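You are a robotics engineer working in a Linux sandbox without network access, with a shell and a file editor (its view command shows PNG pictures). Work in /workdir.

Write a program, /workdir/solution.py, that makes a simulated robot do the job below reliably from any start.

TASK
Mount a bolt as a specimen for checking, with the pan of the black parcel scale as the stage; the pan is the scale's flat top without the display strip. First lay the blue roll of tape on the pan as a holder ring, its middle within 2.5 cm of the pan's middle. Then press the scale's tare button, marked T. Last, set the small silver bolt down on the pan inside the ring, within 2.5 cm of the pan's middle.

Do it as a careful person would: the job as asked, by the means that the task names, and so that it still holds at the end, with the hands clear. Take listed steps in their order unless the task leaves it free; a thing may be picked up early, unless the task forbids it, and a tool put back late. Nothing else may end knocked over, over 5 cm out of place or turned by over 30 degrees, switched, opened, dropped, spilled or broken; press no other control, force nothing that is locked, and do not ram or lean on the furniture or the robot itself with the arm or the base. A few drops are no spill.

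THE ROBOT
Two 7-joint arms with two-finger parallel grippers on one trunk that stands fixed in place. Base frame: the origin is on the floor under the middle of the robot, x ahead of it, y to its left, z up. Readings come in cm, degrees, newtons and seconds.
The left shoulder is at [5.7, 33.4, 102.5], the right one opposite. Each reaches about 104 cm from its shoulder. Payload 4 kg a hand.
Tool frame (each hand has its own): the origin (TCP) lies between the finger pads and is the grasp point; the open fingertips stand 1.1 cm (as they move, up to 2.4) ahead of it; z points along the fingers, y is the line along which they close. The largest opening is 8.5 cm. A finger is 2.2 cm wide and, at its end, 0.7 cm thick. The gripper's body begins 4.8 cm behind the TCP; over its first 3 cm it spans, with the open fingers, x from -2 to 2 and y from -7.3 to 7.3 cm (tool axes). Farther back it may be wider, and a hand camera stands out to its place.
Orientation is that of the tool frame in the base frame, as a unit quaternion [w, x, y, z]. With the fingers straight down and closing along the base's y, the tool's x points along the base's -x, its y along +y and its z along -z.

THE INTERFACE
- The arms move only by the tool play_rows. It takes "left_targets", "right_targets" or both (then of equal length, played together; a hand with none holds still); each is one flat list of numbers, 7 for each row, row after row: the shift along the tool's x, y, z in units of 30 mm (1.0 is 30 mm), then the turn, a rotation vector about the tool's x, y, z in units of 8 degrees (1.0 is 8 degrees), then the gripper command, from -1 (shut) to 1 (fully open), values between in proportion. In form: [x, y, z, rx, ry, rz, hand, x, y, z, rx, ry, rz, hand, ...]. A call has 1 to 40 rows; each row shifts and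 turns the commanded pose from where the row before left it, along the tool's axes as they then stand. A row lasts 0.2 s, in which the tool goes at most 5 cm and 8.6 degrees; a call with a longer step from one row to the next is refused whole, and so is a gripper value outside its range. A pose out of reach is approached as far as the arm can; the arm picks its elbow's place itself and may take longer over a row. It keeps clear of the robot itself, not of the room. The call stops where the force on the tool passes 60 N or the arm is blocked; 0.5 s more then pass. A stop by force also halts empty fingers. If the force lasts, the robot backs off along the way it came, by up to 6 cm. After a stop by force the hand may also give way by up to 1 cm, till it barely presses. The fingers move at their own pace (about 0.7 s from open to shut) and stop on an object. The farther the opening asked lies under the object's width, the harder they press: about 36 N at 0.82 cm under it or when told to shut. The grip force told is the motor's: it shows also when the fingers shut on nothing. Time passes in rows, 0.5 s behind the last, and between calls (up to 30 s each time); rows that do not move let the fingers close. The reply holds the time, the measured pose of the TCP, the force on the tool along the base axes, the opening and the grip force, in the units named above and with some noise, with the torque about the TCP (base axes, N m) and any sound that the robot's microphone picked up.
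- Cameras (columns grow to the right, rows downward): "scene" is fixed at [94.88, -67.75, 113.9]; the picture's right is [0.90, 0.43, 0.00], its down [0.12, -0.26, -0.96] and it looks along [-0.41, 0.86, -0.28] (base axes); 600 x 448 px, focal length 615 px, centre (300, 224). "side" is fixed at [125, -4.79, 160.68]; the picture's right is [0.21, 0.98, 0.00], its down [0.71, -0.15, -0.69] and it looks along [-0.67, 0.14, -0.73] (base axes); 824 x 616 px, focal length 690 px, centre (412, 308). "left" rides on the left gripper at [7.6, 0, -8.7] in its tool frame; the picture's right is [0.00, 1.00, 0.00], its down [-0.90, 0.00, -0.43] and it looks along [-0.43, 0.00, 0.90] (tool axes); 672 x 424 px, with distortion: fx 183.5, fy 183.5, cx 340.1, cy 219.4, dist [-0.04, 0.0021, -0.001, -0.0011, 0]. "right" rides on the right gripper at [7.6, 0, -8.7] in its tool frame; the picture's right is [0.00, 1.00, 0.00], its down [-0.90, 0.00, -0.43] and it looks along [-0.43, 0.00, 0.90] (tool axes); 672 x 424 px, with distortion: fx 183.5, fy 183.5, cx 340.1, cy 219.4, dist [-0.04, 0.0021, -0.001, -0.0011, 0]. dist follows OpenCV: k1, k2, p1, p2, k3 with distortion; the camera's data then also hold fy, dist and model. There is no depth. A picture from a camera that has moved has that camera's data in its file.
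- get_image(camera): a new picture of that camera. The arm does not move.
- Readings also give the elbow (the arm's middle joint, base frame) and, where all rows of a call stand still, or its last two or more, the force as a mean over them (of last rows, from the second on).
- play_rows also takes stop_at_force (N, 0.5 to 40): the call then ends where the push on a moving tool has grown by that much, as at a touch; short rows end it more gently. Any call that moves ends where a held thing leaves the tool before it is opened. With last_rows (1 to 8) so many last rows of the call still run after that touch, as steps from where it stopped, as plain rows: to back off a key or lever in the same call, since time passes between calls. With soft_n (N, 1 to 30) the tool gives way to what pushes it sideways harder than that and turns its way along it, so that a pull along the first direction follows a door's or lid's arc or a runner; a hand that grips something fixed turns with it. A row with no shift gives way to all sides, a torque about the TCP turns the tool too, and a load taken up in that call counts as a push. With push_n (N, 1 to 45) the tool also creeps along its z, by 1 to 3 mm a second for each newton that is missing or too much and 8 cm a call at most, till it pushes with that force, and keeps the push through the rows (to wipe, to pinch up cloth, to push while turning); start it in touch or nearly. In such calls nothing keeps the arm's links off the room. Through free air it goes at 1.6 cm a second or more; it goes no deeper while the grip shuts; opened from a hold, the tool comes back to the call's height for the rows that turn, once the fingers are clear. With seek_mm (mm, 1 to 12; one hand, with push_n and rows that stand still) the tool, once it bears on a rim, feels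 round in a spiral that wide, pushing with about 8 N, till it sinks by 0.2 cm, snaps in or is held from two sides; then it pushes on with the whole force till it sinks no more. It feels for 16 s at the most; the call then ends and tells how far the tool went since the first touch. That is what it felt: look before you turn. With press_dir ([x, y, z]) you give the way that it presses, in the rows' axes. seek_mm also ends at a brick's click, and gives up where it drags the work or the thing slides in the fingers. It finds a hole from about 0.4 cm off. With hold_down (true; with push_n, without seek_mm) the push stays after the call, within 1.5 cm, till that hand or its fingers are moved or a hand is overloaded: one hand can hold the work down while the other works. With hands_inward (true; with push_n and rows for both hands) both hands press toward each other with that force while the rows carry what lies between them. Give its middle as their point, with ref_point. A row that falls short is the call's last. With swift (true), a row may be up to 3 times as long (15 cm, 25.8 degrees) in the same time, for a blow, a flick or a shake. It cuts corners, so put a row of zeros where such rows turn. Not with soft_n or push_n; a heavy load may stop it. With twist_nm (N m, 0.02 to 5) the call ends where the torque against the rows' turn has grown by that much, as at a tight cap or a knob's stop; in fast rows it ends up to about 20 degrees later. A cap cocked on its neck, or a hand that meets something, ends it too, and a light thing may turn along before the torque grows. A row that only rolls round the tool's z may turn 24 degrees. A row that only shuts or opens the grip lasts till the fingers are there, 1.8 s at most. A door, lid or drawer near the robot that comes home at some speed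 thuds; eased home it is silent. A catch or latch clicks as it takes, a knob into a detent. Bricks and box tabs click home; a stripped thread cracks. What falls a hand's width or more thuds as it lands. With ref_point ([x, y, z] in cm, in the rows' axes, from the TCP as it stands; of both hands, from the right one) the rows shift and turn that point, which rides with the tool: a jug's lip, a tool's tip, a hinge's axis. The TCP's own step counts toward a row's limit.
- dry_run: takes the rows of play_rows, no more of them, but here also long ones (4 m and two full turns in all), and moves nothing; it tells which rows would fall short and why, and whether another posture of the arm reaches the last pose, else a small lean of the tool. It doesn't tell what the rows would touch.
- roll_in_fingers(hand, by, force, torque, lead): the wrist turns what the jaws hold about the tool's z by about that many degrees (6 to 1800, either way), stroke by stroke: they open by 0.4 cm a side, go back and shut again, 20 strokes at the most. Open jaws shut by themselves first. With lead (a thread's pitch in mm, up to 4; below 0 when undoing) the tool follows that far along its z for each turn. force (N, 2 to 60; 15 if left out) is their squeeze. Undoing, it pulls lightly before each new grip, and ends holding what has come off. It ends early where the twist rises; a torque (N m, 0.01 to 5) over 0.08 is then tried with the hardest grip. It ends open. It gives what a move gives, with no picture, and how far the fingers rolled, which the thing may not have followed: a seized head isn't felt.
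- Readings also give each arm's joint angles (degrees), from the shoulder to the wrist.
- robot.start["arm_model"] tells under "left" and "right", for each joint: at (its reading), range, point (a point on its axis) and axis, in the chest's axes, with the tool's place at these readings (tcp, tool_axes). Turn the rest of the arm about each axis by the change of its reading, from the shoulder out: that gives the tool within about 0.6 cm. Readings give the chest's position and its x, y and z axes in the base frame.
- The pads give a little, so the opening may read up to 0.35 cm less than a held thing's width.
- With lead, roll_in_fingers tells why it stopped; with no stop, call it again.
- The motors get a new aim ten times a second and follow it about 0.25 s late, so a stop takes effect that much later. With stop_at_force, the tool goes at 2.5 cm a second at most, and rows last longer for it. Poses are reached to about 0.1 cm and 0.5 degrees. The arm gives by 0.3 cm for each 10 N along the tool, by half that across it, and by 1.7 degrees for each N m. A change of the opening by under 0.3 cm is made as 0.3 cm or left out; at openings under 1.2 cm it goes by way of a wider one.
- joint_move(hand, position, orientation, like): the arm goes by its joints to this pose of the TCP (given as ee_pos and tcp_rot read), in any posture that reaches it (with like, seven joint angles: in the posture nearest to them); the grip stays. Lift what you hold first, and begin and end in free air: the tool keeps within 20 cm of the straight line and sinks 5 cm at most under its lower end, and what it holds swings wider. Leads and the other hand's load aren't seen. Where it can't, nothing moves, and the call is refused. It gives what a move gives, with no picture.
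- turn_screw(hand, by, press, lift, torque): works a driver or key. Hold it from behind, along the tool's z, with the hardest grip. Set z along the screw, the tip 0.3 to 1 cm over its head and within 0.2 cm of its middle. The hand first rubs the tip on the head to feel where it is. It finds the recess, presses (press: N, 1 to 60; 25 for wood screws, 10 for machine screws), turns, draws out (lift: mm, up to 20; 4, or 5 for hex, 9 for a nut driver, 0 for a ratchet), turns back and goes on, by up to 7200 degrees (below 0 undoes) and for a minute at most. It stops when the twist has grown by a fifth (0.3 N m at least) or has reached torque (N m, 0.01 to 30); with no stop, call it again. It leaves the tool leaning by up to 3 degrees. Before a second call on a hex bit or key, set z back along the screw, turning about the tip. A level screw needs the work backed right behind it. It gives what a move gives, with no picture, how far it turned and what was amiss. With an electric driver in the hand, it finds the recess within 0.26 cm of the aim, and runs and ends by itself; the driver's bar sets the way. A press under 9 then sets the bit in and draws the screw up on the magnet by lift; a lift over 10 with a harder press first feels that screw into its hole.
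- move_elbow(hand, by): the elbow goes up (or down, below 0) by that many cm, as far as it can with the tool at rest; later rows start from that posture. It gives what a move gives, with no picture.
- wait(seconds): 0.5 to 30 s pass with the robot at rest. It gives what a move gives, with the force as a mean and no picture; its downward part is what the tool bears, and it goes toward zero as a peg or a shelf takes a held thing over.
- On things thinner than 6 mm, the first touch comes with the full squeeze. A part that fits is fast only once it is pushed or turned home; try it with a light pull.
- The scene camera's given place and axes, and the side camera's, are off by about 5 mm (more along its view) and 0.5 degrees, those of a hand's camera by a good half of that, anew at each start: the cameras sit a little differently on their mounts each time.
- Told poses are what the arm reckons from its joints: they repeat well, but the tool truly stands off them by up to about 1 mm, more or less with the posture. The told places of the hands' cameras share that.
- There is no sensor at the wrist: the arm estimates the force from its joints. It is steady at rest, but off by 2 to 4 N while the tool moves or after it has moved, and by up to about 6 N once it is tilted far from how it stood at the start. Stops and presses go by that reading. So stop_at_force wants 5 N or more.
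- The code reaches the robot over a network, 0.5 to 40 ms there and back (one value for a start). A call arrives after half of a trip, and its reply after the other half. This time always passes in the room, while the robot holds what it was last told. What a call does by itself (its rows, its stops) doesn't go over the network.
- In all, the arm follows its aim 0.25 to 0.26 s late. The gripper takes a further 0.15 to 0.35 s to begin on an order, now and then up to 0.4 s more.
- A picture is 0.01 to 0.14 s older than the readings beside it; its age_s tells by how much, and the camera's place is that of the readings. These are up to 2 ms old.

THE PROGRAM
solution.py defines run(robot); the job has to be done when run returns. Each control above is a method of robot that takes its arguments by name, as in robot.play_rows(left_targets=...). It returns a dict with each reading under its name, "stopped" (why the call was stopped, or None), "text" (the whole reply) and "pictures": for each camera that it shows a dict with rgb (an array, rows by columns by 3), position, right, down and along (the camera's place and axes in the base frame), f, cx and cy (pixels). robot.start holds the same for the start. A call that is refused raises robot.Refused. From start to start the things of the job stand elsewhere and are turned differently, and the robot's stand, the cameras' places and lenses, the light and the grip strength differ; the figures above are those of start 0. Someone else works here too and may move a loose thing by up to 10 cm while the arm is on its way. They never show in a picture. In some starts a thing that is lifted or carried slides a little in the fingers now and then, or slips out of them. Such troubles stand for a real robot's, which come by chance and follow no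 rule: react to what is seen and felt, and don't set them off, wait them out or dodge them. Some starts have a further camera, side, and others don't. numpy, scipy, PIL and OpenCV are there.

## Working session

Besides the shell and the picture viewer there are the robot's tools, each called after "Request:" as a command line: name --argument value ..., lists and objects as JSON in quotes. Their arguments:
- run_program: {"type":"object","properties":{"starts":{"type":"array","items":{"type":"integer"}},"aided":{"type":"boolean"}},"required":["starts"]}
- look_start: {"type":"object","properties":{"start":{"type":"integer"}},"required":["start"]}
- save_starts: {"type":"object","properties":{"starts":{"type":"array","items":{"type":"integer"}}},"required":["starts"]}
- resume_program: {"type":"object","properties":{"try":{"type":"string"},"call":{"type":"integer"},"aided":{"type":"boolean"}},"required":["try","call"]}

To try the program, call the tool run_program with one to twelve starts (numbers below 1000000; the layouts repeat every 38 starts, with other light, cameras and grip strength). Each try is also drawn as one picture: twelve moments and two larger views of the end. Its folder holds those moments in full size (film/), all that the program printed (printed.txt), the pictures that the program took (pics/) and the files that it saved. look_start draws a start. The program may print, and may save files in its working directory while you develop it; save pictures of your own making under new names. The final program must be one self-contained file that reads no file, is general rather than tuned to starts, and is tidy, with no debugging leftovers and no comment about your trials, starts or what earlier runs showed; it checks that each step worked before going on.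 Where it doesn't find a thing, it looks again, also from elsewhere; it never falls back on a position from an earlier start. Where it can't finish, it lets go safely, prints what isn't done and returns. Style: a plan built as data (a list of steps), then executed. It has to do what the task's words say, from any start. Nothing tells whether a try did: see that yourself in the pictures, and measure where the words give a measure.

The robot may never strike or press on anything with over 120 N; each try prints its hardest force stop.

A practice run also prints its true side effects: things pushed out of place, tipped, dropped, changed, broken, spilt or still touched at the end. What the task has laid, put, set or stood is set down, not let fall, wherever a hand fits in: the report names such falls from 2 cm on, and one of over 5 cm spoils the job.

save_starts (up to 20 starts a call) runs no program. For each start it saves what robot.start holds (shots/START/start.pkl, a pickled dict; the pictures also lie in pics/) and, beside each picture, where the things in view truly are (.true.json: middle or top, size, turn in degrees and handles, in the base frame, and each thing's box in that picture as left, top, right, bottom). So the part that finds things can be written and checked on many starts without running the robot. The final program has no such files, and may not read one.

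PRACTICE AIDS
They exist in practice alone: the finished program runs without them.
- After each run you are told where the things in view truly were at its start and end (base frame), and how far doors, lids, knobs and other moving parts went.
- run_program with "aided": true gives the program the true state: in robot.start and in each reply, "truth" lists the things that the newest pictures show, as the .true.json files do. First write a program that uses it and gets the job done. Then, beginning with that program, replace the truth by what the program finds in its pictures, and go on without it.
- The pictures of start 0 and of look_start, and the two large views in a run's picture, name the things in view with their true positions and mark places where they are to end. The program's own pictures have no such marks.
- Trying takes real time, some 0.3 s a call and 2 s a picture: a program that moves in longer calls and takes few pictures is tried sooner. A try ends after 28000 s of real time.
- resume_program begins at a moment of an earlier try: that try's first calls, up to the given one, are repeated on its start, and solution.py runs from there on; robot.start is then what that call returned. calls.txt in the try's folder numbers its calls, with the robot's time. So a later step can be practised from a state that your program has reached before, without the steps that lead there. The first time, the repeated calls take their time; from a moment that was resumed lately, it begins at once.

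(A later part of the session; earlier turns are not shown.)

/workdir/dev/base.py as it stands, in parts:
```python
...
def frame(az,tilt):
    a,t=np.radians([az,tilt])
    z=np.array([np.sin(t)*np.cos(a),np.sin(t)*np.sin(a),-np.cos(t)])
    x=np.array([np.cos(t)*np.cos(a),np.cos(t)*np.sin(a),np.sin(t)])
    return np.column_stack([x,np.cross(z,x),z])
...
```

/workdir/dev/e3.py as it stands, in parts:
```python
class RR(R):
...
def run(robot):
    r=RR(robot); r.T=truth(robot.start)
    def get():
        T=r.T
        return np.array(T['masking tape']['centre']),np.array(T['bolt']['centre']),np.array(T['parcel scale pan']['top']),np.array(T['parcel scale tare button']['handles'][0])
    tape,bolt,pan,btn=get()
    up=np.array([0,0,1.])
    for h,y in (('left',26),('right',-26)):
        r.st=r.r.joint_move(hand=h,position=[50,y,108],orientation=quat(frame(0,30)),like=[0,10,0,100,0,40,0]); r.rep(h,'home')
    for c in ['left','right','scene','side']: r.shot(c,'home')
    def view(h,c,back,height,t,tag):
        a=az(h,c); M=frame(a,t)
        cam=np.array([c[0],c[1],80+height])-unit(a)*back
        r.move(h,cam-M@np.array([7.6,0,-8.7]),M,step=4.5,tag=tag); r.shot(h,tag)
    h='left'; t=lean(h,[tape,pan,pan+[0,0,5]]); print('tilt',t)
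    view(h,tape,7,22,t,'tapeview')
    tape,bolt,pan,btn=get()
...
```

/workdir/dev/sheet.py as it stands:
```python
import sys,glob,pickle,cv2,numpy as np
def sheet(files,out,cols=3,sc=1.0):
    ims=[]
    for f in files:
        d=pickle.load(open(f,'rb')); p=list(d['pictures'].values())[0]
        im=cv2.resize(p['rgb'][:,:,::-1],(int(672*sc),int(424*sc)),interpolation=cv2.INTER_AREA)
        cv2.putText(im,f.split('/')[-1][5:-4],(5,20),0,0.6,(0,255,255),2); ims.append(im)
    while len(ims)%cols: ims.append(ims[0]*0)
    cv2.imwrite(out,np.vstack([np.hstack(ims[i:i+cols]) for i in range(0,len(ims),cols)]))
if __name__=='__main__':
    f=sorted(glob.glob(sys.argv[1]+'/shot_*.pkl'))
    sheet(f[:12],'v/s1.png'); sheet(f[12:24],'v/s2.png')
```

```bash
cd /workdir; for s in 1 7 15; do echo == $s; sed -e 's/ J \[.*stop / /' -e "s/, ('parcel scale.*//" runs/005_start$s/printed.txt | sed -n 3,24p | cut -c1-230; done; grep -c click runs/005_start*/printed.txt
```

```text
== 1
   TRUE home [('masking tape', [70.0, 28.0, 81.2], 0, -90.0), ('bolt', [70.0, -9.0, 81.0], 0, -90.0)
   TRUE home [('masking tape', [70.0, 28.0, 81.2], 0, -90.0), ('bolt', [70.0, -9.0, 81.0], 0, -90.0)
   TRUE home [('masking tape', [70.0, 28.0, 81.2], 0, -90.0), ('bolt', [70.0, -9.0, 81.0], 0, -90.0)
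   TRUE home [('masking tape', [70.0, 28.0, 81.2], 0, -90.0), ('bolt', [70.0, -9.0, 81.0], 0, -90.0)
tilt 15
tapeview left t 19.8 p [57.93 28.98 91.58] err [-0.02 -0.03 -0.05] 0.43 F [-0.5, 0.2, 1.0] w 8.5 0.1 None pics []
   TRUE tapeview [('masking tape', [70.0, 28.0, 81.2], 0, -90.0), ('bolt', [70.0, -9.0, 81.0], 0, -90.0)
above left t 21.7 p [70.02 32.63 86.3 ] err [-0.01  0.02  0.05] 0.19 F [-0.1, -0.6, 1.7] w 4.23 0.0 None pics []
   TRUE tape2 [('masking tape', [70.0, 28.0, 81.2], 0, -90.0), ('bolt', [70.0, -9.0, 81.0], 0, -90.0)
down left t 23.5 p [70.01 32.65 83.02] err [-0.02  0.04 -0.03] 0.10 F [-0.4, 0.1, 2.4] w 4.23 0.1 None pics []
grip left t 25.4 p [70.   32.67 83.02]  F [-0.4, 0.4, 2.4] w 1.96 43.3 None pics []
lift left t 26.7 p [69.96 32.56 86.36] err [-0.07 -0.05  0.01] 0.51 F [1.0, 0.1, -0.4] w 1.96 42.7 None pics []
   TRUE tapelift [('masking tape', [69.9, 27.9, 84.6], 1, -91.0), ('bolt', [70.0, -9.0, 81.0], 0, -90.0)
carry left t 29.5 p [78.13 12.44 86.29] err [ 0.12 -0.01 -0.06] 0.22 F [0.1, -0.5, -0.7] w 1.96 42.6 None pics []
   TRUE tapeover [('masking tape', [76.9, 8.0, 84.5], 0, -106.0), ('bolt', [70.0, -9.0, 81.0], 0, -90.0)
set left t 31.8 p [78.08 12.54 84.85] err [0.07 0.09 0.4 ] 0.27 F [-0.7, 0.1, 1.7] w 1.96 43.1 stopped in row 7 (left hand): the force on the tool changed by as much as was asked; the commanded pose now lies on the row's line, as 
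   TXT stopped in row 7 (left hand): the force on the tool changed by as much as was asked; the commanded pose now lies on the row's line, as far along as the tool got
grip left t 33.1 p [78.08 12.54 84.85]  F [-0.5, 0.1, 1.2] w 4.17 0.0 None pics []
up left t 34.2 p [77.93 12.45 89.85] err [-0.08 -0.   -0.  ] 0.21 F [-1.1, 0.2, 0.8] w 4.17 0.0 None pics []
tapeset left t 35.8 p [60.7  13.77 91.63] err [-0.01  0.02  0.  ] 0.31 F [0.5, 1.0, 0.8] w 8.5 0.1 None pics []
   TRUE tapeset [('masking tape', [76.8, 8.1, 83.0], 0, -106.0), ('bolt', [70.0, -9.0, 81.0], 0, -90.0)
home left t 37.6 p [ 50.09  26.01 107.9 ] err [ 0.09  0.01 -0.1 ] 0.37 F [-0.1, 0.8, 1.0] w 8.5 0.1 None pics []
== 7
   TRUE home [('masking tape', [60.0, 18.0, 81.2], 0, -90.0), ('bolt', [60.0, -19.0, 81.0], 0, -90.0)
   TRUE home [('masking tape', [60.0, 18.0, 81.2], 0, -90.0), ('bolt', [60.0, -19.0, 81.0], 0, -90.0)
   TRUE home [('masking tape', [60.0, 18.0, 81.2], 0, -90.0), ('bolt', [60.0, -19.0, 81.0], 0, -90.0)
   TRUE home [('masking tape', [60.0, 18.0, 81.2], 0, -90.0), ('bolt', [60.0, -19.0, 81.0], 0, -90.0)
tilt 15
tapeview left t 19.3 p [48.32 21.27 91.57] err [-0.05 -0.03 -0.06] 0.25 F [2.0, 1.0, 1.6] w 8.53 0.1 None pics []
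   TRUE tapeview [('masking tape', [60.0, 18.0, 81.2], 0, -90.0), ('bolt', [60.0, -19.0, 81.0], 0, -90.0)
above left t 21.0 p [60.95 22.57 86.25] err [ 0.03  0.05 -0.  ] 0.35 F [2.0, 0.6, -1.4] w 4.28 0.0 None pics []
   TRUE tape2 [('masking tape', [54.9, 18.4, 81.2], 0, -89.0), ('bolt', [60.0, -19.0, 81.0], 0, -90.0)
above left t 22.0 p [55.84 22.88 86.27] err [-0.06 -0.02  0.02] 0.26 F [0.7, -0.9, 0.7] w 4.28 0.1 None pics []
   TRUE tape2 [('masking tape', [54.9, 18.4, 81.2], 0, -89.0), ('bolt', [60.0, -19.0, 81.0], 0, -90.0)
down left t 23.8 p [55.9  22.93 83.07] err [-0.    0.03  0.02] 0.20 F [1.0, 0.9, -0.6] w 4.28 0.1 None pics []
grip left t 25.1 p [55.89 22.95 83.05]  F [-0.7, 0.7, 0.0] w 1.81 29.8 None pics []
lift left t 26.6 p [55.92 22.9  86.35] err [ 0.02 -0.   -0.  ] 0.20 F [1.0, 0.7, -2.6] w 0.0 23.7 stopped in row 4 (left hand): the held thing left the tool; the commanded pose is now the measured one pics []
   TXT stopped in row 4 (left hand): the held thing left the tool; the commanded pose is now the measured one
   TRUE tapelift [('masking tape', [55.6, 17.9, 81.2], 0, -90.0), ('bolt', [60.0, -19.0, 81.0], 0, -90.0)
carry left t 29.9 p [68.81  2.12 86.43] err [ 0.01 -0.04  0.08] 0.25 F [1.4, 0.9, 0.4] w 0.0 24.2 None pics []
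   TRUE tapeover [('masking tape', [55.6, 17.9, 81.2], 0, -90.0), ('bolt', [60.0, -19.0, 81.0], 0, -90.0)
set left t 31.8 p [68.79  2.24 84.41] err [-0.01  0.08 -0.04] 0.34 F [1.1, 0.6, -0.9] w 0.0 24.4 None pics []
grip left t 33.1 p [68.76  2.15 84.41]  F [1.1, 0.4, -0.4] w 4.24 0.1 None pics []
up left t 34.3 p [68.78  2.26 89.87] err [-0.02  0.1   0.02] 0.23 F [1.0, -0.2, 1.2] w 4.24 0.1 None pics []
tapeset left t 36.1 p [52.04  6.5  91.7 ] err [ 0.03 -0.07  0.07] 0.38 F [1.3, 0.0, -0.1] w 8.53 0.1 None pics []
== 15
   TRUE home [('masking tape', [60.0, 28.0, 81.2], 0, -90.0), ('bolt', [60.0, -9.0, 81.0], 0, -90.0)
   TRUE home [('masking tape', [60.0, 28.0, 81.2], 0, -90.0), ('bolt', [60.0, -9.0, 81.0], 0, -90.0)
   TRUE home [('masking tape', [60.0, 28.0, 81.2], 0, -90.0), ('bolt', [60.0, -9.0, 81.0], 0, -90.0)
   TRUE home [('masking tape', [60.0, 28.0, 81.2], 0, -90.0), ('bolt', [60.0, -9.0, 81.0], 0, -90.0)
tilt 15
tapeview left t 18.9 p [47.94 29.13 91.62] err [-0.03 -0.07 -0.01] 0.57 F [-1.7, 1.4, -1.6] w 8.51 0.0 None pics []
   TRUE tapeview [('masking tape', [60.0, 28.0, 81.2], 0, -90.0), ('bolt', [60.0, -9.0, 81.0], 0, -90.0)
above left t 20.4 p [60.1  32.65 86.23] err [-0.    0.04 -0.02] 0.34 F [-1.7, 0.9, -0.8] w 4.32 0.1 None pics []
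   TRUE tape2 [('masking tape', [62.8, 33.1, 81.2], 0, -90.0), ('bolt', [60.0, -9.0, 81.0], 0, -90.0)
above left t 21.3 p [62.43 37.69 86.14] err [-0.04 -0.01 -0.11] 0.19 F [0.5, 1.6, -1.0] w 4.29 0.0 None pics []
   TRUE tape2 [('masking tape', [62.8, 33.1, 81.2], 0, -90.0), ('bolt', [60.0, -9.0, 81.0], 0, -90.0)]
down left t 23.1 p [62.49 37.62 83.14] err [ 0.02 -0.08  0.09] 0.11 F [-1.9, 2.1, -0.3] w 4.32 0.0 None pics []
grip left t 25.3 p [62.49 37.68 83.17]  F [-0.6, 2.2, -1.0] w 2.0 23.9 None pics []
lift left t 26.6 p [62.48 37.71 86.37] err [0.01 0.01 0.02] 0.20 F [-1.6, 1.1, -3.1] w 2.0 24.4 None pics []
   TRUE tapelift [('masking tape', [62.7, 33.1, 84.5], 0, -90.0), ('bolt', [60.0, -9.0, 81.0], 0, -90.0)]
carry left t 29.8 p [68.21 12.41 86.18] err [-0.03  0.03 -0.17] 0.33 F [-1.8, 3.2, -2.4] w 2.0 23.5 None pics []
   TRUE tapeover [('masking tape', [66.7, 8.0, 84.2], 0, -112.0), ('bolt', [60.0, -9.0, 81.0], 0, -90.0)
set left t 31.8 p [68.33 12.34 84.99] err [ 0.09 -0.04  0.54] 0.17 F [-1.7, 2.8, 0.0] w 2.0 24.3 stopped in row 6 (left hand): the force on the tool changed by as much as was asked; the commanded pose now lies on the row's line, a
   TXT stopped in row 6 (left hand): the force on the tool changed by as much as was asked; the commanded pose now lies on the row's line, as far along as the tool got
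grip left t 32.9 p [68.21 12.36 84.99]  F [-0.7, 2.5, -0.6] w 4.24 0.0 None pics []
up left t 34.0 p [68.27 12.34 89.79] err [ 0.03 -0.04 -0.06] 0.36 F [-1.0, 0.8, -1.8] w 4.24 0.1 None pics []
tapeset left t 35.8 p [51.01 14.54 91.58] err [-0.01 -0.02 -0.05] 0.25 F [0.5, 0.2, -1.5] w 8.48 0.0 None pics []
runs/005_start0/printed.txt:1
runs/005_start1/printed.txt:1
runs/005_start11/printed.txt:1
runs/005_start15/printed.txt:1
runs/005_start17/printed.txt:1
runs/005_start2/printed.txt:1
runs/005_start21/printed.txt:1
runs/005_start27/printed.txt:1
runs/005_start28/printed.txt:1
runs/005_start33/printed.txt:1
runs/005_start37/printed.txt:1
runs/005_start7/printed.txt:1
```

```bash
cd /workdir; sed -e 's/ J \[.*stop / /' -e "s/, ('parcel scale.*//" runs/005_start1/printed.txt | sed -n 25,42p | cut -c1-170; python3 dev/sheet.py runs/005_start1; python3 - <<'E'
import sys; sys.path.insert(0,'dev')
from sheet import sheet
import glob
f=sorted(glob.glob('runs/005_start1/shot_*.pkl'))
sheet([f[0],f[1],f[4]]+f[8:13]+f[-1:],'v/s1.png',sc=0.85)
E
```

```text
tilt 20
btn right t 39.8 p [60.22 -1.05 90.27] err [-0.01  0.1   0.04] 0.15 F [-1.3, 0.8, 0.7] w 8.5 0.2 None pics []
   TRUE btn [('masking tape', [76.8, 8.1, 83.0], 0, -106.0), ('bolt', [70.0, -9.0, 81.0], 0, -90.0)
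above right t 41.6 p [66.52  2.54 85.75] err [-0.05 -0.06 -0.02] 0.11 F [-0.7, -0.1, -0.1] w 0.0 34.5 None pics []
press right t 44.2 p [66.55  2.59 84.56] err [-0.02 -0.01  0.79] 0.11 F [-1.2, -0.6, 3.1] w 0.0 33.0 stopped in row 10 (right hand): the force on the tool changed by as m
   TXT heard: click
   TXT stopped in row 10 (right hand): the force on the tool changed by as much as was asked; the commanded pose now lies on the row's line, as far along as the tool got
above right t 44.9 p [66.53  2.5  86.5 ] err [-0.04 -0.1  -0.27] 0.17 F [-1.4, -1.3, 0.7] w 0.0 35.1 None pics []
btn4 right t 46.0 p [60.36 -1.14 90.39] err [0.13 0.01 0.16] 0.22 F [-0.6, -0.1, -1.2] w 7.88 0.1 None pics []
   TRUE btn4 [('masking tape', [73.9, 7.2, 83.0], 0, -106.0), ('bolt', [70.0, -9.0, 81.0], 0, -90.0)
tilt 24
bolt right t 47.8 p [ 57.46 -13.7   86.89] err [-0.01  0.06 -0.07] 0.30 F [-0.9, -0.1, 0.5] w 8.5 0.1 None pics []
   TRUE bolt [('masking tape', [73.9, 7.2, 83.0], 0, -106.0), ('bolt', [70.0, -9.0, 81.0], 0, -90.0)
above right t 50.1 p [69.38 -9.28 85.96] err [-0.01 -0.05  0.16] 0.37 F [-0.8, 0.8, 1.2] w 3.01 0.1 None pics []
   TRUE bolt2 [('masking tape', [73.9, 7.2, 83.0], 0, -106.0), ('bolt', [70.0, -9.0, 81.0], 0, -90.0)
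down right t 51.7 p [69.29 -9.23 83.21] err [-0.1   0.   -0.09] 0.33 F [-0.7, -0.2, 0.2] w 3.01 0.1 None pics []
grip right t 53.0 p [69.35 -9.3  83.21]  F [-1.6, -0.3, -0.1] w 0.56 40.9 None pics []
lift right t 54.9 p [69.37 -9.19 88.56] err [-0.02  0.04  0.06] 0.34 F [-0.5, -0.4, 0.9] w 0.56 40.9 None pics []
```

View /workdir/v/s1.png

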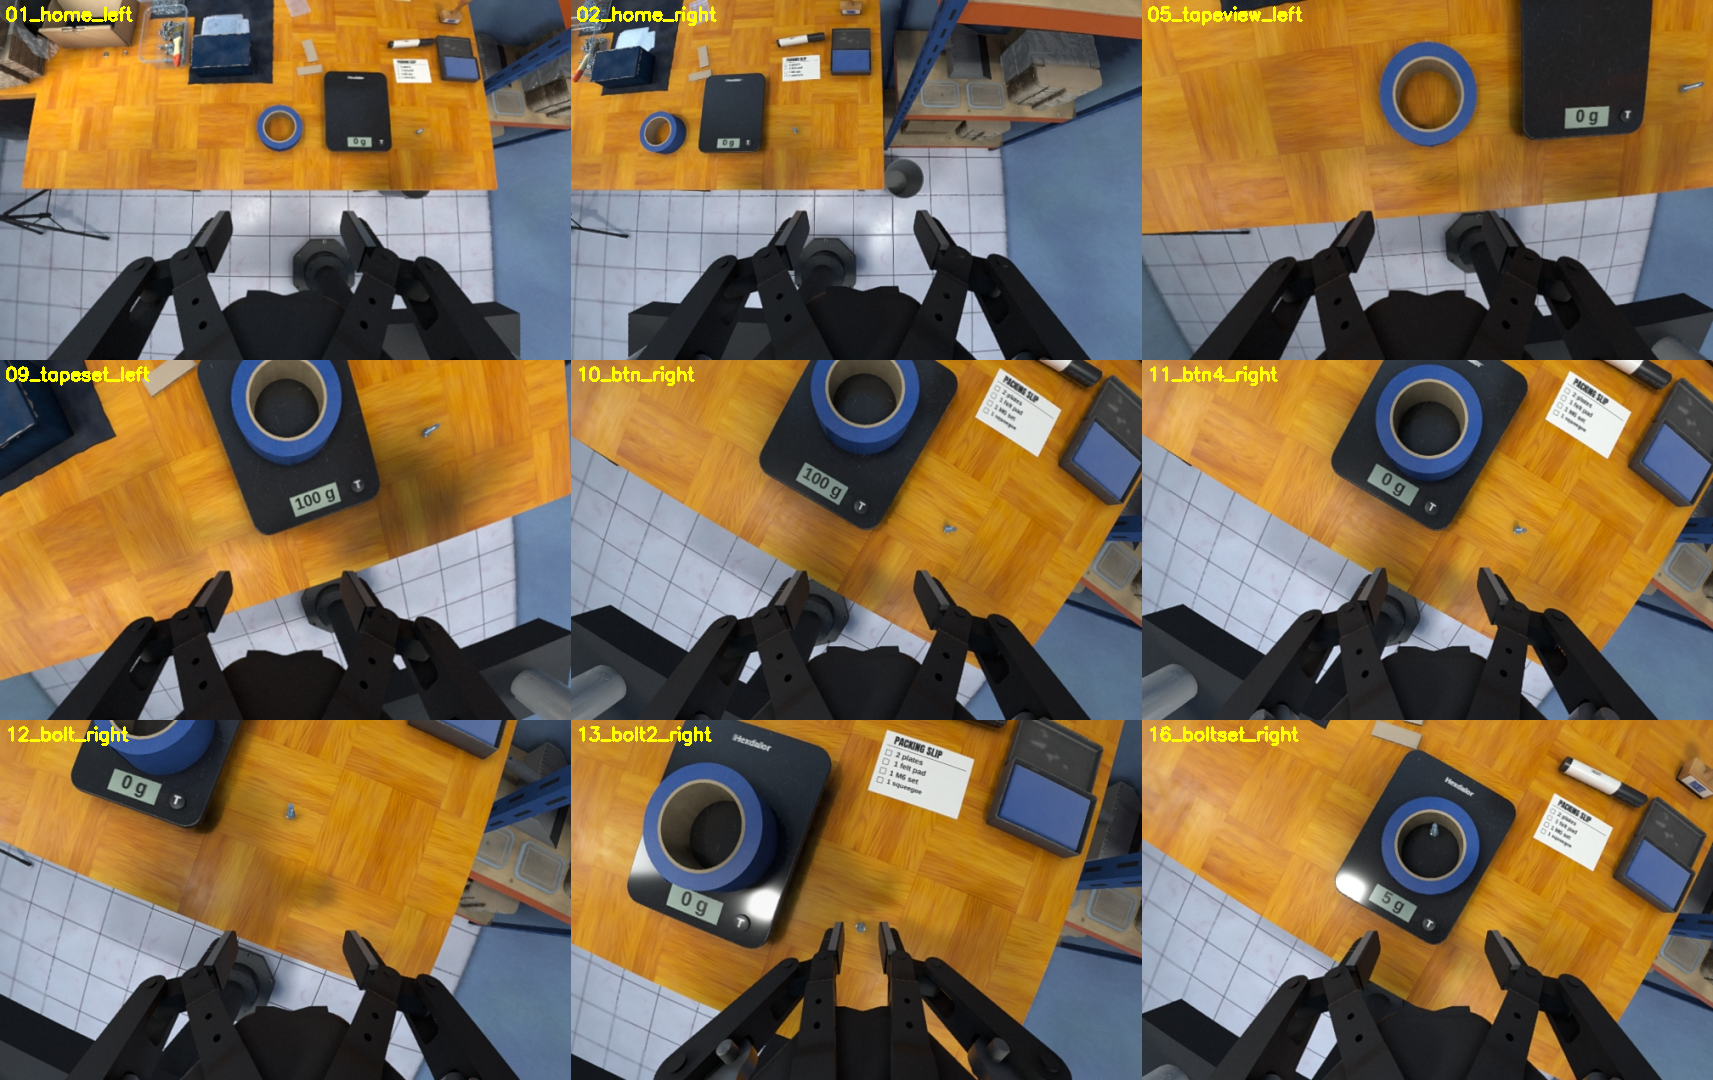

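```bash
cd /workdir; cat > dev/fing.py <<'E'
import pickle, numpy as np, cv2
ims=[]
def proj(P):
    d=P-np.array([7.6,0,-8.7]); al=np.array([-0.4305,0,0.9026]); dn=np.array([-0.9026,0,-0.4305])
    x=d[:,1]/(d@al); y=d@dn/(d@al); r=x*x+y*y; k=1-0.04*r+0.0021*r*r
    p1,p2=-0.001,-0.0011
    return np.c_[(x*k+2*p1*x*y+p2*(r+2*x*x))*183.5+340.1-.5,(y*k+p1*(r+2*y*y)+2*p2*x*y)*183.5+219.4-.5]
for f in ['runs/005_start1/shot_01_home_left.pkl','runs/005_start1/shot_02_home_right.pkl','runs/005_start7/shot_01_home_left.pkl','runs/005_start27/shot_02_home_right.pkl']:
    p=list(pickle.load(open(f,'rb'))['pictures'].values())[0]
    im=p['rgb'][:,:,::-1][230:330,190:490]
    im=(255*(im/255.)**0.6).astype(np.uint8)
    im=cv2.resize(im,None,fx=4,fy=4,interpolation=cv2.INTER_CUBIC)
    P=np.array([[x,s*y,z] for s in(-1,1) for x in (-1.1,1.1) for y in (4.26,4.96) for z in (1.1,-2.6)])
    for u,v in proj(P): cv2.circle(im,(int((u-190+.5)*4),int((v-230+.5)*4)),2,(0,0,255),-1)
    ims.append(im)
cv2.imwrite('v/f.png',np.vstack(ims))
E
python3 dev/fing.py
```

```text
(no output)
```

View /workdir/v/f.png

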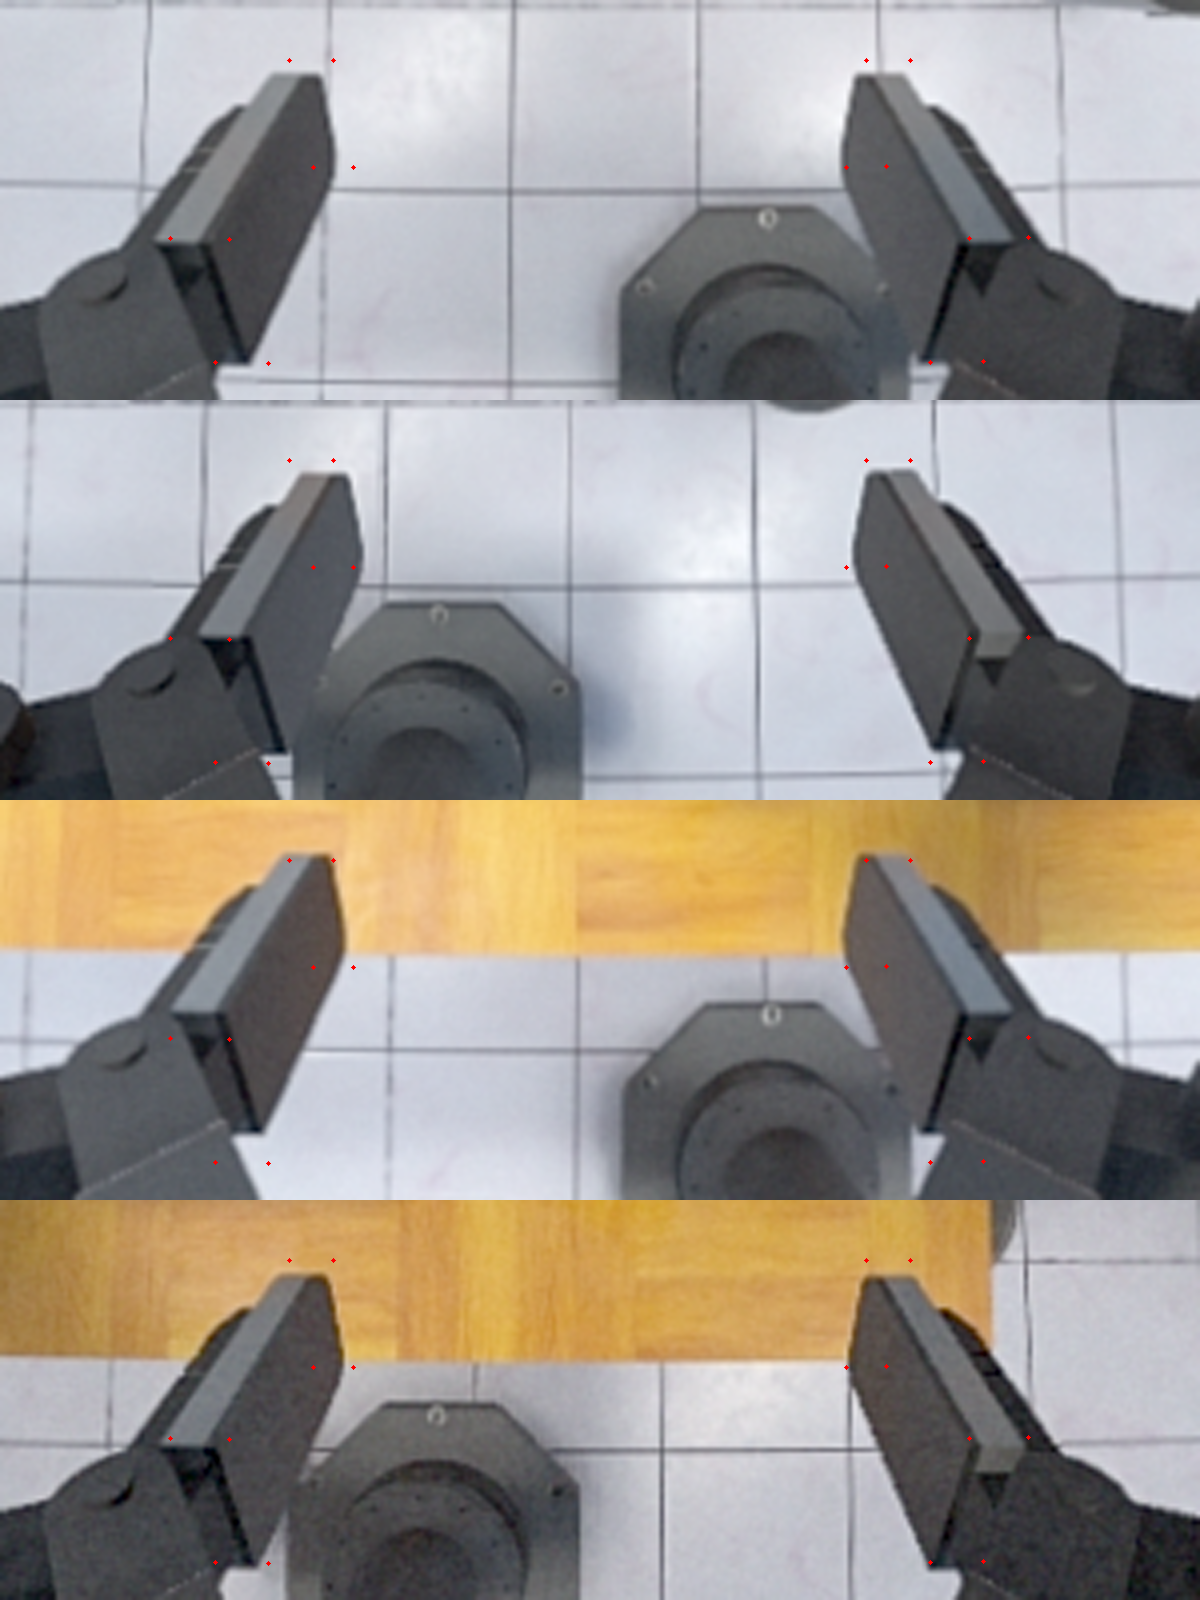

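```bash
cd /workdir; mkdir -p src; cat > src/00_head.py <<'E'
"""Lay the tape roll on the scale's pan, tare the scale, set the bolt inside the ring.

Lengths are in cm, angles in degrees, places in the base frame.
"""
from dataclasses import dataclass
from functools import cached_property

import cv2
import numpy as np
from scipy import ndimage
from scipy.spatial.transform import Rotation

UP = np.array([0.0, 0.0, 1.0])
OPEN = 8.5
PAD_HALF_WIDTH, PAD_THICKNESS, PAD_LENGTH = 1.1, 0.7, 3.7


def heading(angle):
    return np.array([np.cos(np.radians(angle)), np.sin(np.radians(angle)), 0.0])


def circle(count):
    """Level unit vectors all the way round."""
    return np.array([heading(a) for a in np.arange(count) * 360 / count])


def apart(a, b):
    """The level distance between two places."""
    return float(np.hypot(a[0] - b[0], a[1] - b[1]))


def tip_ahead(opening):
    """How far the fingertips stand ahead of the TCP; they swing on links as they close."""
    return np.sqrt(5.67 ** 2 - (opening / 2 - 0.55) ** 2) - 3.2

E
cat > src/10_view.py <<'E'

# ---------------------------------------------------------------- pictures

class View:
    """A picture from a hand's camera, with the pose and opening of that hand."""

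    def __init__(self, picture, tcp, tool, opening, mount_error=(0.0, 0.0, 0.0)):
        self.rgb = np.asarray(picture["rgb"], np.float32)
        self.tcp, self.tool, self.opening = tcp, tool, opening
        self.position = np.asarray(picture["position"], float) + tool @ mount_error
        self.axes = np.array([picture["right"], picture["down"], picture["along"]], float)
        self.focal = np.array([picture["f"], picture.get("fy", picture["f"])], float)
        self.centre = np.array([picture["cx"], picture["cy"]], float) - 0.5
        self.dist = np.asarray(picture.get("dist", np.zeros(5)), float)

    def pixels(self, points):
        local = (np.asarray(points, float) - self.position) @ self.axes.T
        depth = np.maximum(local[..., 2], 1e-3)
        x, y = (np.clip(local[..., i] / depth, -2.6, 2.6) for i in (0, 1))
        k1, k2, p1, p2, k3 = self.dist
        r = x * x + y * y
        radial = 1 + r * (k1 + r * (k2 + r * k3))
        bent = [x * radial + 2 * p1 * x * y + p2 * (r + 2 * x * x),
                y * radial + 2 * p2 * x * y + p1 * (r + 2 * y * y)]
        return np.stack(bent, -1) * self.focal + self.centre

    def sample(self, image, points):
        return sample(image, self.pixels(points))

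    def cover(self, points, margin=0):
        """The pixels within the hull of these points, widened by a margin."""
        mask = np.zeros(self.rgb.shape[:2], np.uint8)
        hull = cv2.convexHull(np.round(self.pixels(points)).astype(np.int32))
        cv2.fillConvexPoly(mask, hull, 1)
        if margin:
            cv2.polylines(mask, [hull], True, 1, 2 * margin)
        return mask > 0

    @cached_property
    def clear(self):
        """1 where the picture shows the room, 0 where it shows the gripper."""
        y, z = self.opening / 2, tip_ahead(self.opening)
        pad = [(y, z), (y + PAD_THICKNESS, z), (y + 1.3, z - 1.4), (y + 1.4, z - 3.8), (y, z - 3.8)]
        links = [(y + 0.1, z - 3.8), (y + 2.9, z - 3.9), (7.6, -5.6), (7.9, -9.0), (0.0, -7.0)]
        body = [(-4.0, -3.7), (4.0, -3.7), (4.0, -9.0), (-4.0, -9.0)]
        hidden = np.zeros(self.rgb.shape[:2], bool)
        for profile, half_width in ((pad, PAD_HALF_WIDTH), (links, 1.8), (body, 1.5)):
            for side in (-1, 1):
                corners = [(x, side * a, b) for a, b in profile for x in (-half_width, half_width)]
                hidden |= self.cover(self.tcp + np.array(corners) @ self.tool.T, 2)
        return (~hidden).astype(np.float32)

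    @cached_property
    def warm(self):
        """Red over blue: high on wood, about zero on grey things, low on the tape."""
        return self.rgb[..., 0] - self.rgb[..., 2]

    @cached_property
    def tint(self):
        """The same as a share of the brightness, so that shadows don't count."""
        return self.warm / (self.rgb[..., 0] + self.rgb[..., 2] + 10)

    @cached_property
    def grey(self):
        return self.rgb.mean(-1)


def sample(image, pixels):
    """Interpolates an image at an array of (column, row); zero outside of it."""
    grid = np.asarray(pixels, np.float32)
    values = cv2.remap(image, grid.reshape(len(grid), -1, 2), None, cv2.INTER_LINEAR)
    return values.reshape(grid.shape[:-1] + image.shape[2:])


def plane(middle, half_size, step, yaw=0.0):
    """A level grid of places round a middle."""
    a, b = (np.arange(-round(h / step), round(h / step) + 1) * step for h in half_size)
    return middle + a[:, None, None] * heading(yaw) + b[None, :, None] * heading(yaw + 90)


def fit_edges(layers, outline, guess, firmness, reaches):
    """Fits a shape to the edges in some pictures.

    layers: (view, image that rises outward across the shape's edge, mask of usable pixels).
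    outline(view, values): points on the edge as that view sees it, and outward directions.
    firmness: how strongly each value is held to the guess.
    reaches: how many pixels to search across the edge, round by round.
    Returns the values, the share of the visible edge that fits and the share that is visible.
    """
    guess = np.array(guess, float)
    values, holding = guess.copy(), np.diag(np.asarray(firmness, float))
    for reach in reaches:
        slopes, misses, found, visible = [], [], [], []
        offsets = np.arange(-reach - 2, reach + 2.1, 0.5)
        for view, image, usable in layers:
            points, outward = outline(view, values)
            at = view.pixels(points)
            across = edge_normals(view, points, outward)
            rays = at[:, None] + offsets[:, None] * across[:, None]
            rise = ndimage.gaussian_filter1d(sample(image, rays), 1.4, axis=1, order=1) * 2
            rise *= ndimage.minimum_filter1d(sample(usable, rays), 7, axis=1) > 0.99
            best = np.argmax(rise[:, 3:-3] / (1 + (offsets[3:-3] / (reach + 1)) ** 2), axis=1) + 3
            before, top, after = (rise[np.arange(len(at)), best + i] for i in (-1, 0, 1))
            between = np.clip((after - before) / np.maximum(4 * top - 2 * before - 2 * after, 1e-6), -1, 1)
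            misses.append(offsets[best] + 0.5 * between)
            found.append(top > 4)
            visible.append(sample(usable, rays[:, len(offsets) // 2 + np.array([-4, 4])]).min(1) > 0.99)
            moved = [view.pixels(outline(view, values + step)[0]) for step in np.eye(len(values)) * 1e-3]
            slopes.append(np.stack([((m - at) * across).sum(1) * 1e3 for m in moved], 1))
        slopes, misses, found, visible = map(np.concatenate, (slopes, misses, found, visible))
        step = np.zeros(len(values))
        for limit in (1.5 * reach, reach, max(0.6 * reach, 1.5)):
            weight = found * np.clip(1 - ((misses - slopes @ step) / limit) ** 2, 0, 1) ** 2
            weighted = slopes.T * weight
            step = np.linalg.solve(weighted @ slopes + holding, weighted @ misses + holding @ (guess - values))
        values = values + step
    fitting = found & visible & (np.abs(misses - slopes @ step) < 1.3)
    return values, fitting.sum() / max(visible.sum(), 1), visible.mean()


def edge_normals(view, points, outward):
    """Unit directions in the picture across an edge; outward is (along the edge, away from the shape)."""
    at = view.pixels(points)
    along, away = (view.pixels(points + 0.01 * d) - at for d in outward)
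    across = along[:, ::-1] * (1, -1)
    across *= np.where((across * away).sum(1) < 0, -1, 1)[:, None]
    return across / np.maximum(np.linalg.norm(across, axis=1, keepdims=True), 1e-9)


def mount_error(views):
    """How far a hand's camera stands from its told place (tool axes), judged by the open finger pads."""
    def outline(view, error):
        x, y, z = PAD_HALF_WIDTH, view.opening / 2, tip_ahead(view.opening)
        edges = [((x, y + 0.2, z), (x, y + PAD_THICKNESS - 0.15, z), (0, 0, 1), 6),
                 ((x - 0.3, y, z), (0.3 - x, y, z), (0, -1, 0), 8),
                 ((-x, y, z - 0.4), (-x, y, z - PAD_LENGTH + 0.4), (0, -1, 0), 10),
                 ((x, y + PAD_THICKNESS, z - 0.2), (x, y + PAD_THICKNESS, z - 0.8), (0, 1, 0), 4)]
        rows = np.array([np.array([p, np.subtract(b, a), away]) * (1, side, 1)
                         for a, b, away, count in edges for p in np.linspace(a, b, count) for side in (-1, 1)])
        points, along, away = (rows[:, i] @ view.tool.T for i in range(3))
        return view.tcp + points - view.tool @ error, (along, away)

    shifts = np.stack(np.meshgrid(*[np.arange(-1.0, 1.01, 0.08)] * 3), -1).reshape(-1, 3)
    contrast = np.zeros(len(shifts))
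    for view in views:
        points, outward = outline(view, np.zeros(3))
        at = view.pixels(points - (shifts @ view.tool.T)[:, None])
        across = 1.5 * edge_normals(view, points, outward)
        red = np.ascontiguousarray(view.rgb[..., 0])
        contrast += np.clip(sample(red, at + across) - sample(red, at - across), -60, 60).sum(1)
    layers = [(v, np.ascontiguousarray(v.rgb[..., 0]), np.ones_like(v.grey)) for v in views]
    error, share, _ = fit_edges(layers, outline, shifts[np.argmax(contrast)], [1, 1, 1], (2, 2))
    return error if share > 0.4 else np.zeros(3)

E
cat > dev/ld.py <<'E'
import pickle,glob,json,sys,numpy as np,cv2
from scipy.spatial.transform import Rotation as Rot
exec(''.join(open(f).read() for f in sorted(glob.glob('/workdir/src/*.py'))))
CAMROT=np.array([[0,1,0],[-0.9026,0,-0.4305],[-0.4305,0,0.9026]])
def toolpose(p):
    A=np.array([p['right'],p['down'],p['along']]); M=A.T@CAMROT
    u,_,vt=np.linalg.svd(M); M=u@vt
    return np.array(p['position'])-M@np.array([7.6,0,-8.7]),M
W={'tape2':4.25,'tapelift':1.96,'tapeover':1.96,'bolt2':3.0,'boltlift':.56,'boltover':.56}
def load(run):
    out={}; 
    for f in sorted(glob.glob(run+'/shot_*.pkl')):
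        _,n,tag,cam=f.split('/')[-1][:-4].split('_')
        if cam in('left','right'):
            d=pickle.load(open(f,'rb')); out[(tag,cam)]=(d['pictures'][cam],{t['name']:t for t in d['truth']})
    return out
def mk(p,w=8.52,err=(0,0,0)): return View(p,*toolpose(p),w,err)
def runs(): return sorted(glob.glob('/workdir/runs/005_start*'),key=lambda s:int(s.split('start')[-1]))
def views(run):
    s=int(run.split('start')[-1]); st=pickle.load(open(f'/workdir/shots/{s}/start.pkl','rb')); D=load(run)
    err={c:mount_error([mk(st['pictures'][c]),mk(D['home',c][0])]) for c in('left','right')}
    return {k:(mk(p,W.get(k[0],8.52),err[k[1]]),T) for k,(p,T) in D.items()},err
E
cat > dev/t1.py <<'E'
exec(open('/workdir/dev/ld.py').read())
import time
E=[]
for s in range(38):
    st=pickle.load(open(f'shots/{s}/start.pkl','rb'))
    for c in('left','right'): E.append(mount_error([mk(st['pictures'][c])]))
E=np.array(E); print('zero',(np.abs(E).sum(1)==0).sum(),E.mean(0),E.std(0),np.abs(E).max(0))
for run in runs()[:6]:
    D=load(run); t=time.time(); V,err=views(run); print(run[-7:],time.time()-t)
    for c,tags in(('left',('home','tapeview','tapeset')),('right',('home','btn','bolt'))):
        print('  ',np.round(err[c],2),[np.round(mount_error([mk(D[t,c][0])])-err[c],2).tolist() for t in tags])
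V,err=views(runs()[1])
ims=[]
for k in [('home','left'),('tape2','left'),('tapeover','left'),('boltover','right')]:
    v=V[k][0]; im=v.rgb.copy(); im[...,1]+=60*(1-v.clear); ims.append(im[:,:,::-1].clip(0,255).astype(np.uint8))
cv2.imwrite('v/m.png',np.vstack([np.hstack(ims[:2]),np.hstack(ims[2:])]))
ims=[]
for r,k in [(1,('tapeset','left')),(3,('btn4','right')),(3,('boltset','right'))]:
    V,err=views(runs()[r]); v,T=V[k]
    c=np.array(T['parcel scale pan']['top'])-[1.8,0,0]
    G=plane(c,(13,10),0.03,180); im=v.sample(v.rgb,G)[:,:,::-1]; im=(255*(im/255)**0.6).astype(np.uint8).copy()
    for a in range(-13,14):
        for b in range(-10,11): cv2.circle(im,(round(b/0.03)+333,round(a/0.03)+433),1 if a%5 or b%5 else 3,(0,0,255),-1)
    ims.append(im)
cv2.imwrite('v/o.png',np.hstack(ims))
E
python3 dev/t1.py
```

```text
zero 0 [ 0.26466525 -0.02459423 -0.06999109] [0.37418455 0.26482964 0.49543884] [1.15375767 0.77713597 1.21791786]
_start0 0.33597230911254883
   [-0.29  0.08 -0.02] [[0.07, 0.01, 0.13], [0.08, 0.02, 0.11], [0.13, 0.06, 0.11]]
   [-0.02 -0.07  0.37] [[-0.01, -0.01, 0.01], [0.0, -0.04, 0.04], [0.01, -0.01, -0.03]]
_start1 0.30686163902282715
   [0.05 0.2  0.23] [[-0.0, 0.02, 0.0], [0.38, 0.23, -0.54], [0.05, 0.05, -0.04]]
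   [ 0.35 -0.24 -0.25] [[-0.13, 0.09, 0.14], [-0.11, 0.06, 0.18], [-0.14, 0.07, 0.22]]
_start2 0.2959597110748291
   [-0.18  0.28  0.22] [[-0.02, 0.03, 0.03], [-0.02, 0.03, 0.02], [0.02, 0.07, -0.0]]
   [0.25 0.08 0.35] [[0.01, -0.01, -0.02], [0.03, -0.02, -0.02], [0.01, 0.0, -0.02]]
_start7 0.31398892402648926
   [-0.13  0.14 -0.04] [[0.02, -0.01, -0.03], [0.38, 0.21, -0.71], [0.05, 0.02, -0.05]]
   [ 0.26 -0.15  0.89] [[0.03, -0.01, -0.05], [0.44, -0.21, -0.58], [0.43, -0.21, -0.57]]
start11 0.3135337829589844
   [ 0.45  0.27 -0.22] [[0.0, -0.0, -0.01], [0.04, 0.02, -0.03], [0.05, 0.01, -0.06]]
   [0.26 0.19 0.1 ] [[0.01, -0.02, -0.03], [0.06, -0.06, -0.09], [-0.12, 0.07, 0.19]]
start15 0.30699586868286133
   [ 0.38  0.03 -0.4 ] [[0.01, -0.02, -0.05], [0.41, 0.19, -0.6], [0.08, 0.0, -0.11]]
   [ 0.17 -0.25 -0.08] [[0.02, -0.01, 0.08], [-0.3, 0.18, 0.37], [0.41, -0.22, -0.47]]
```

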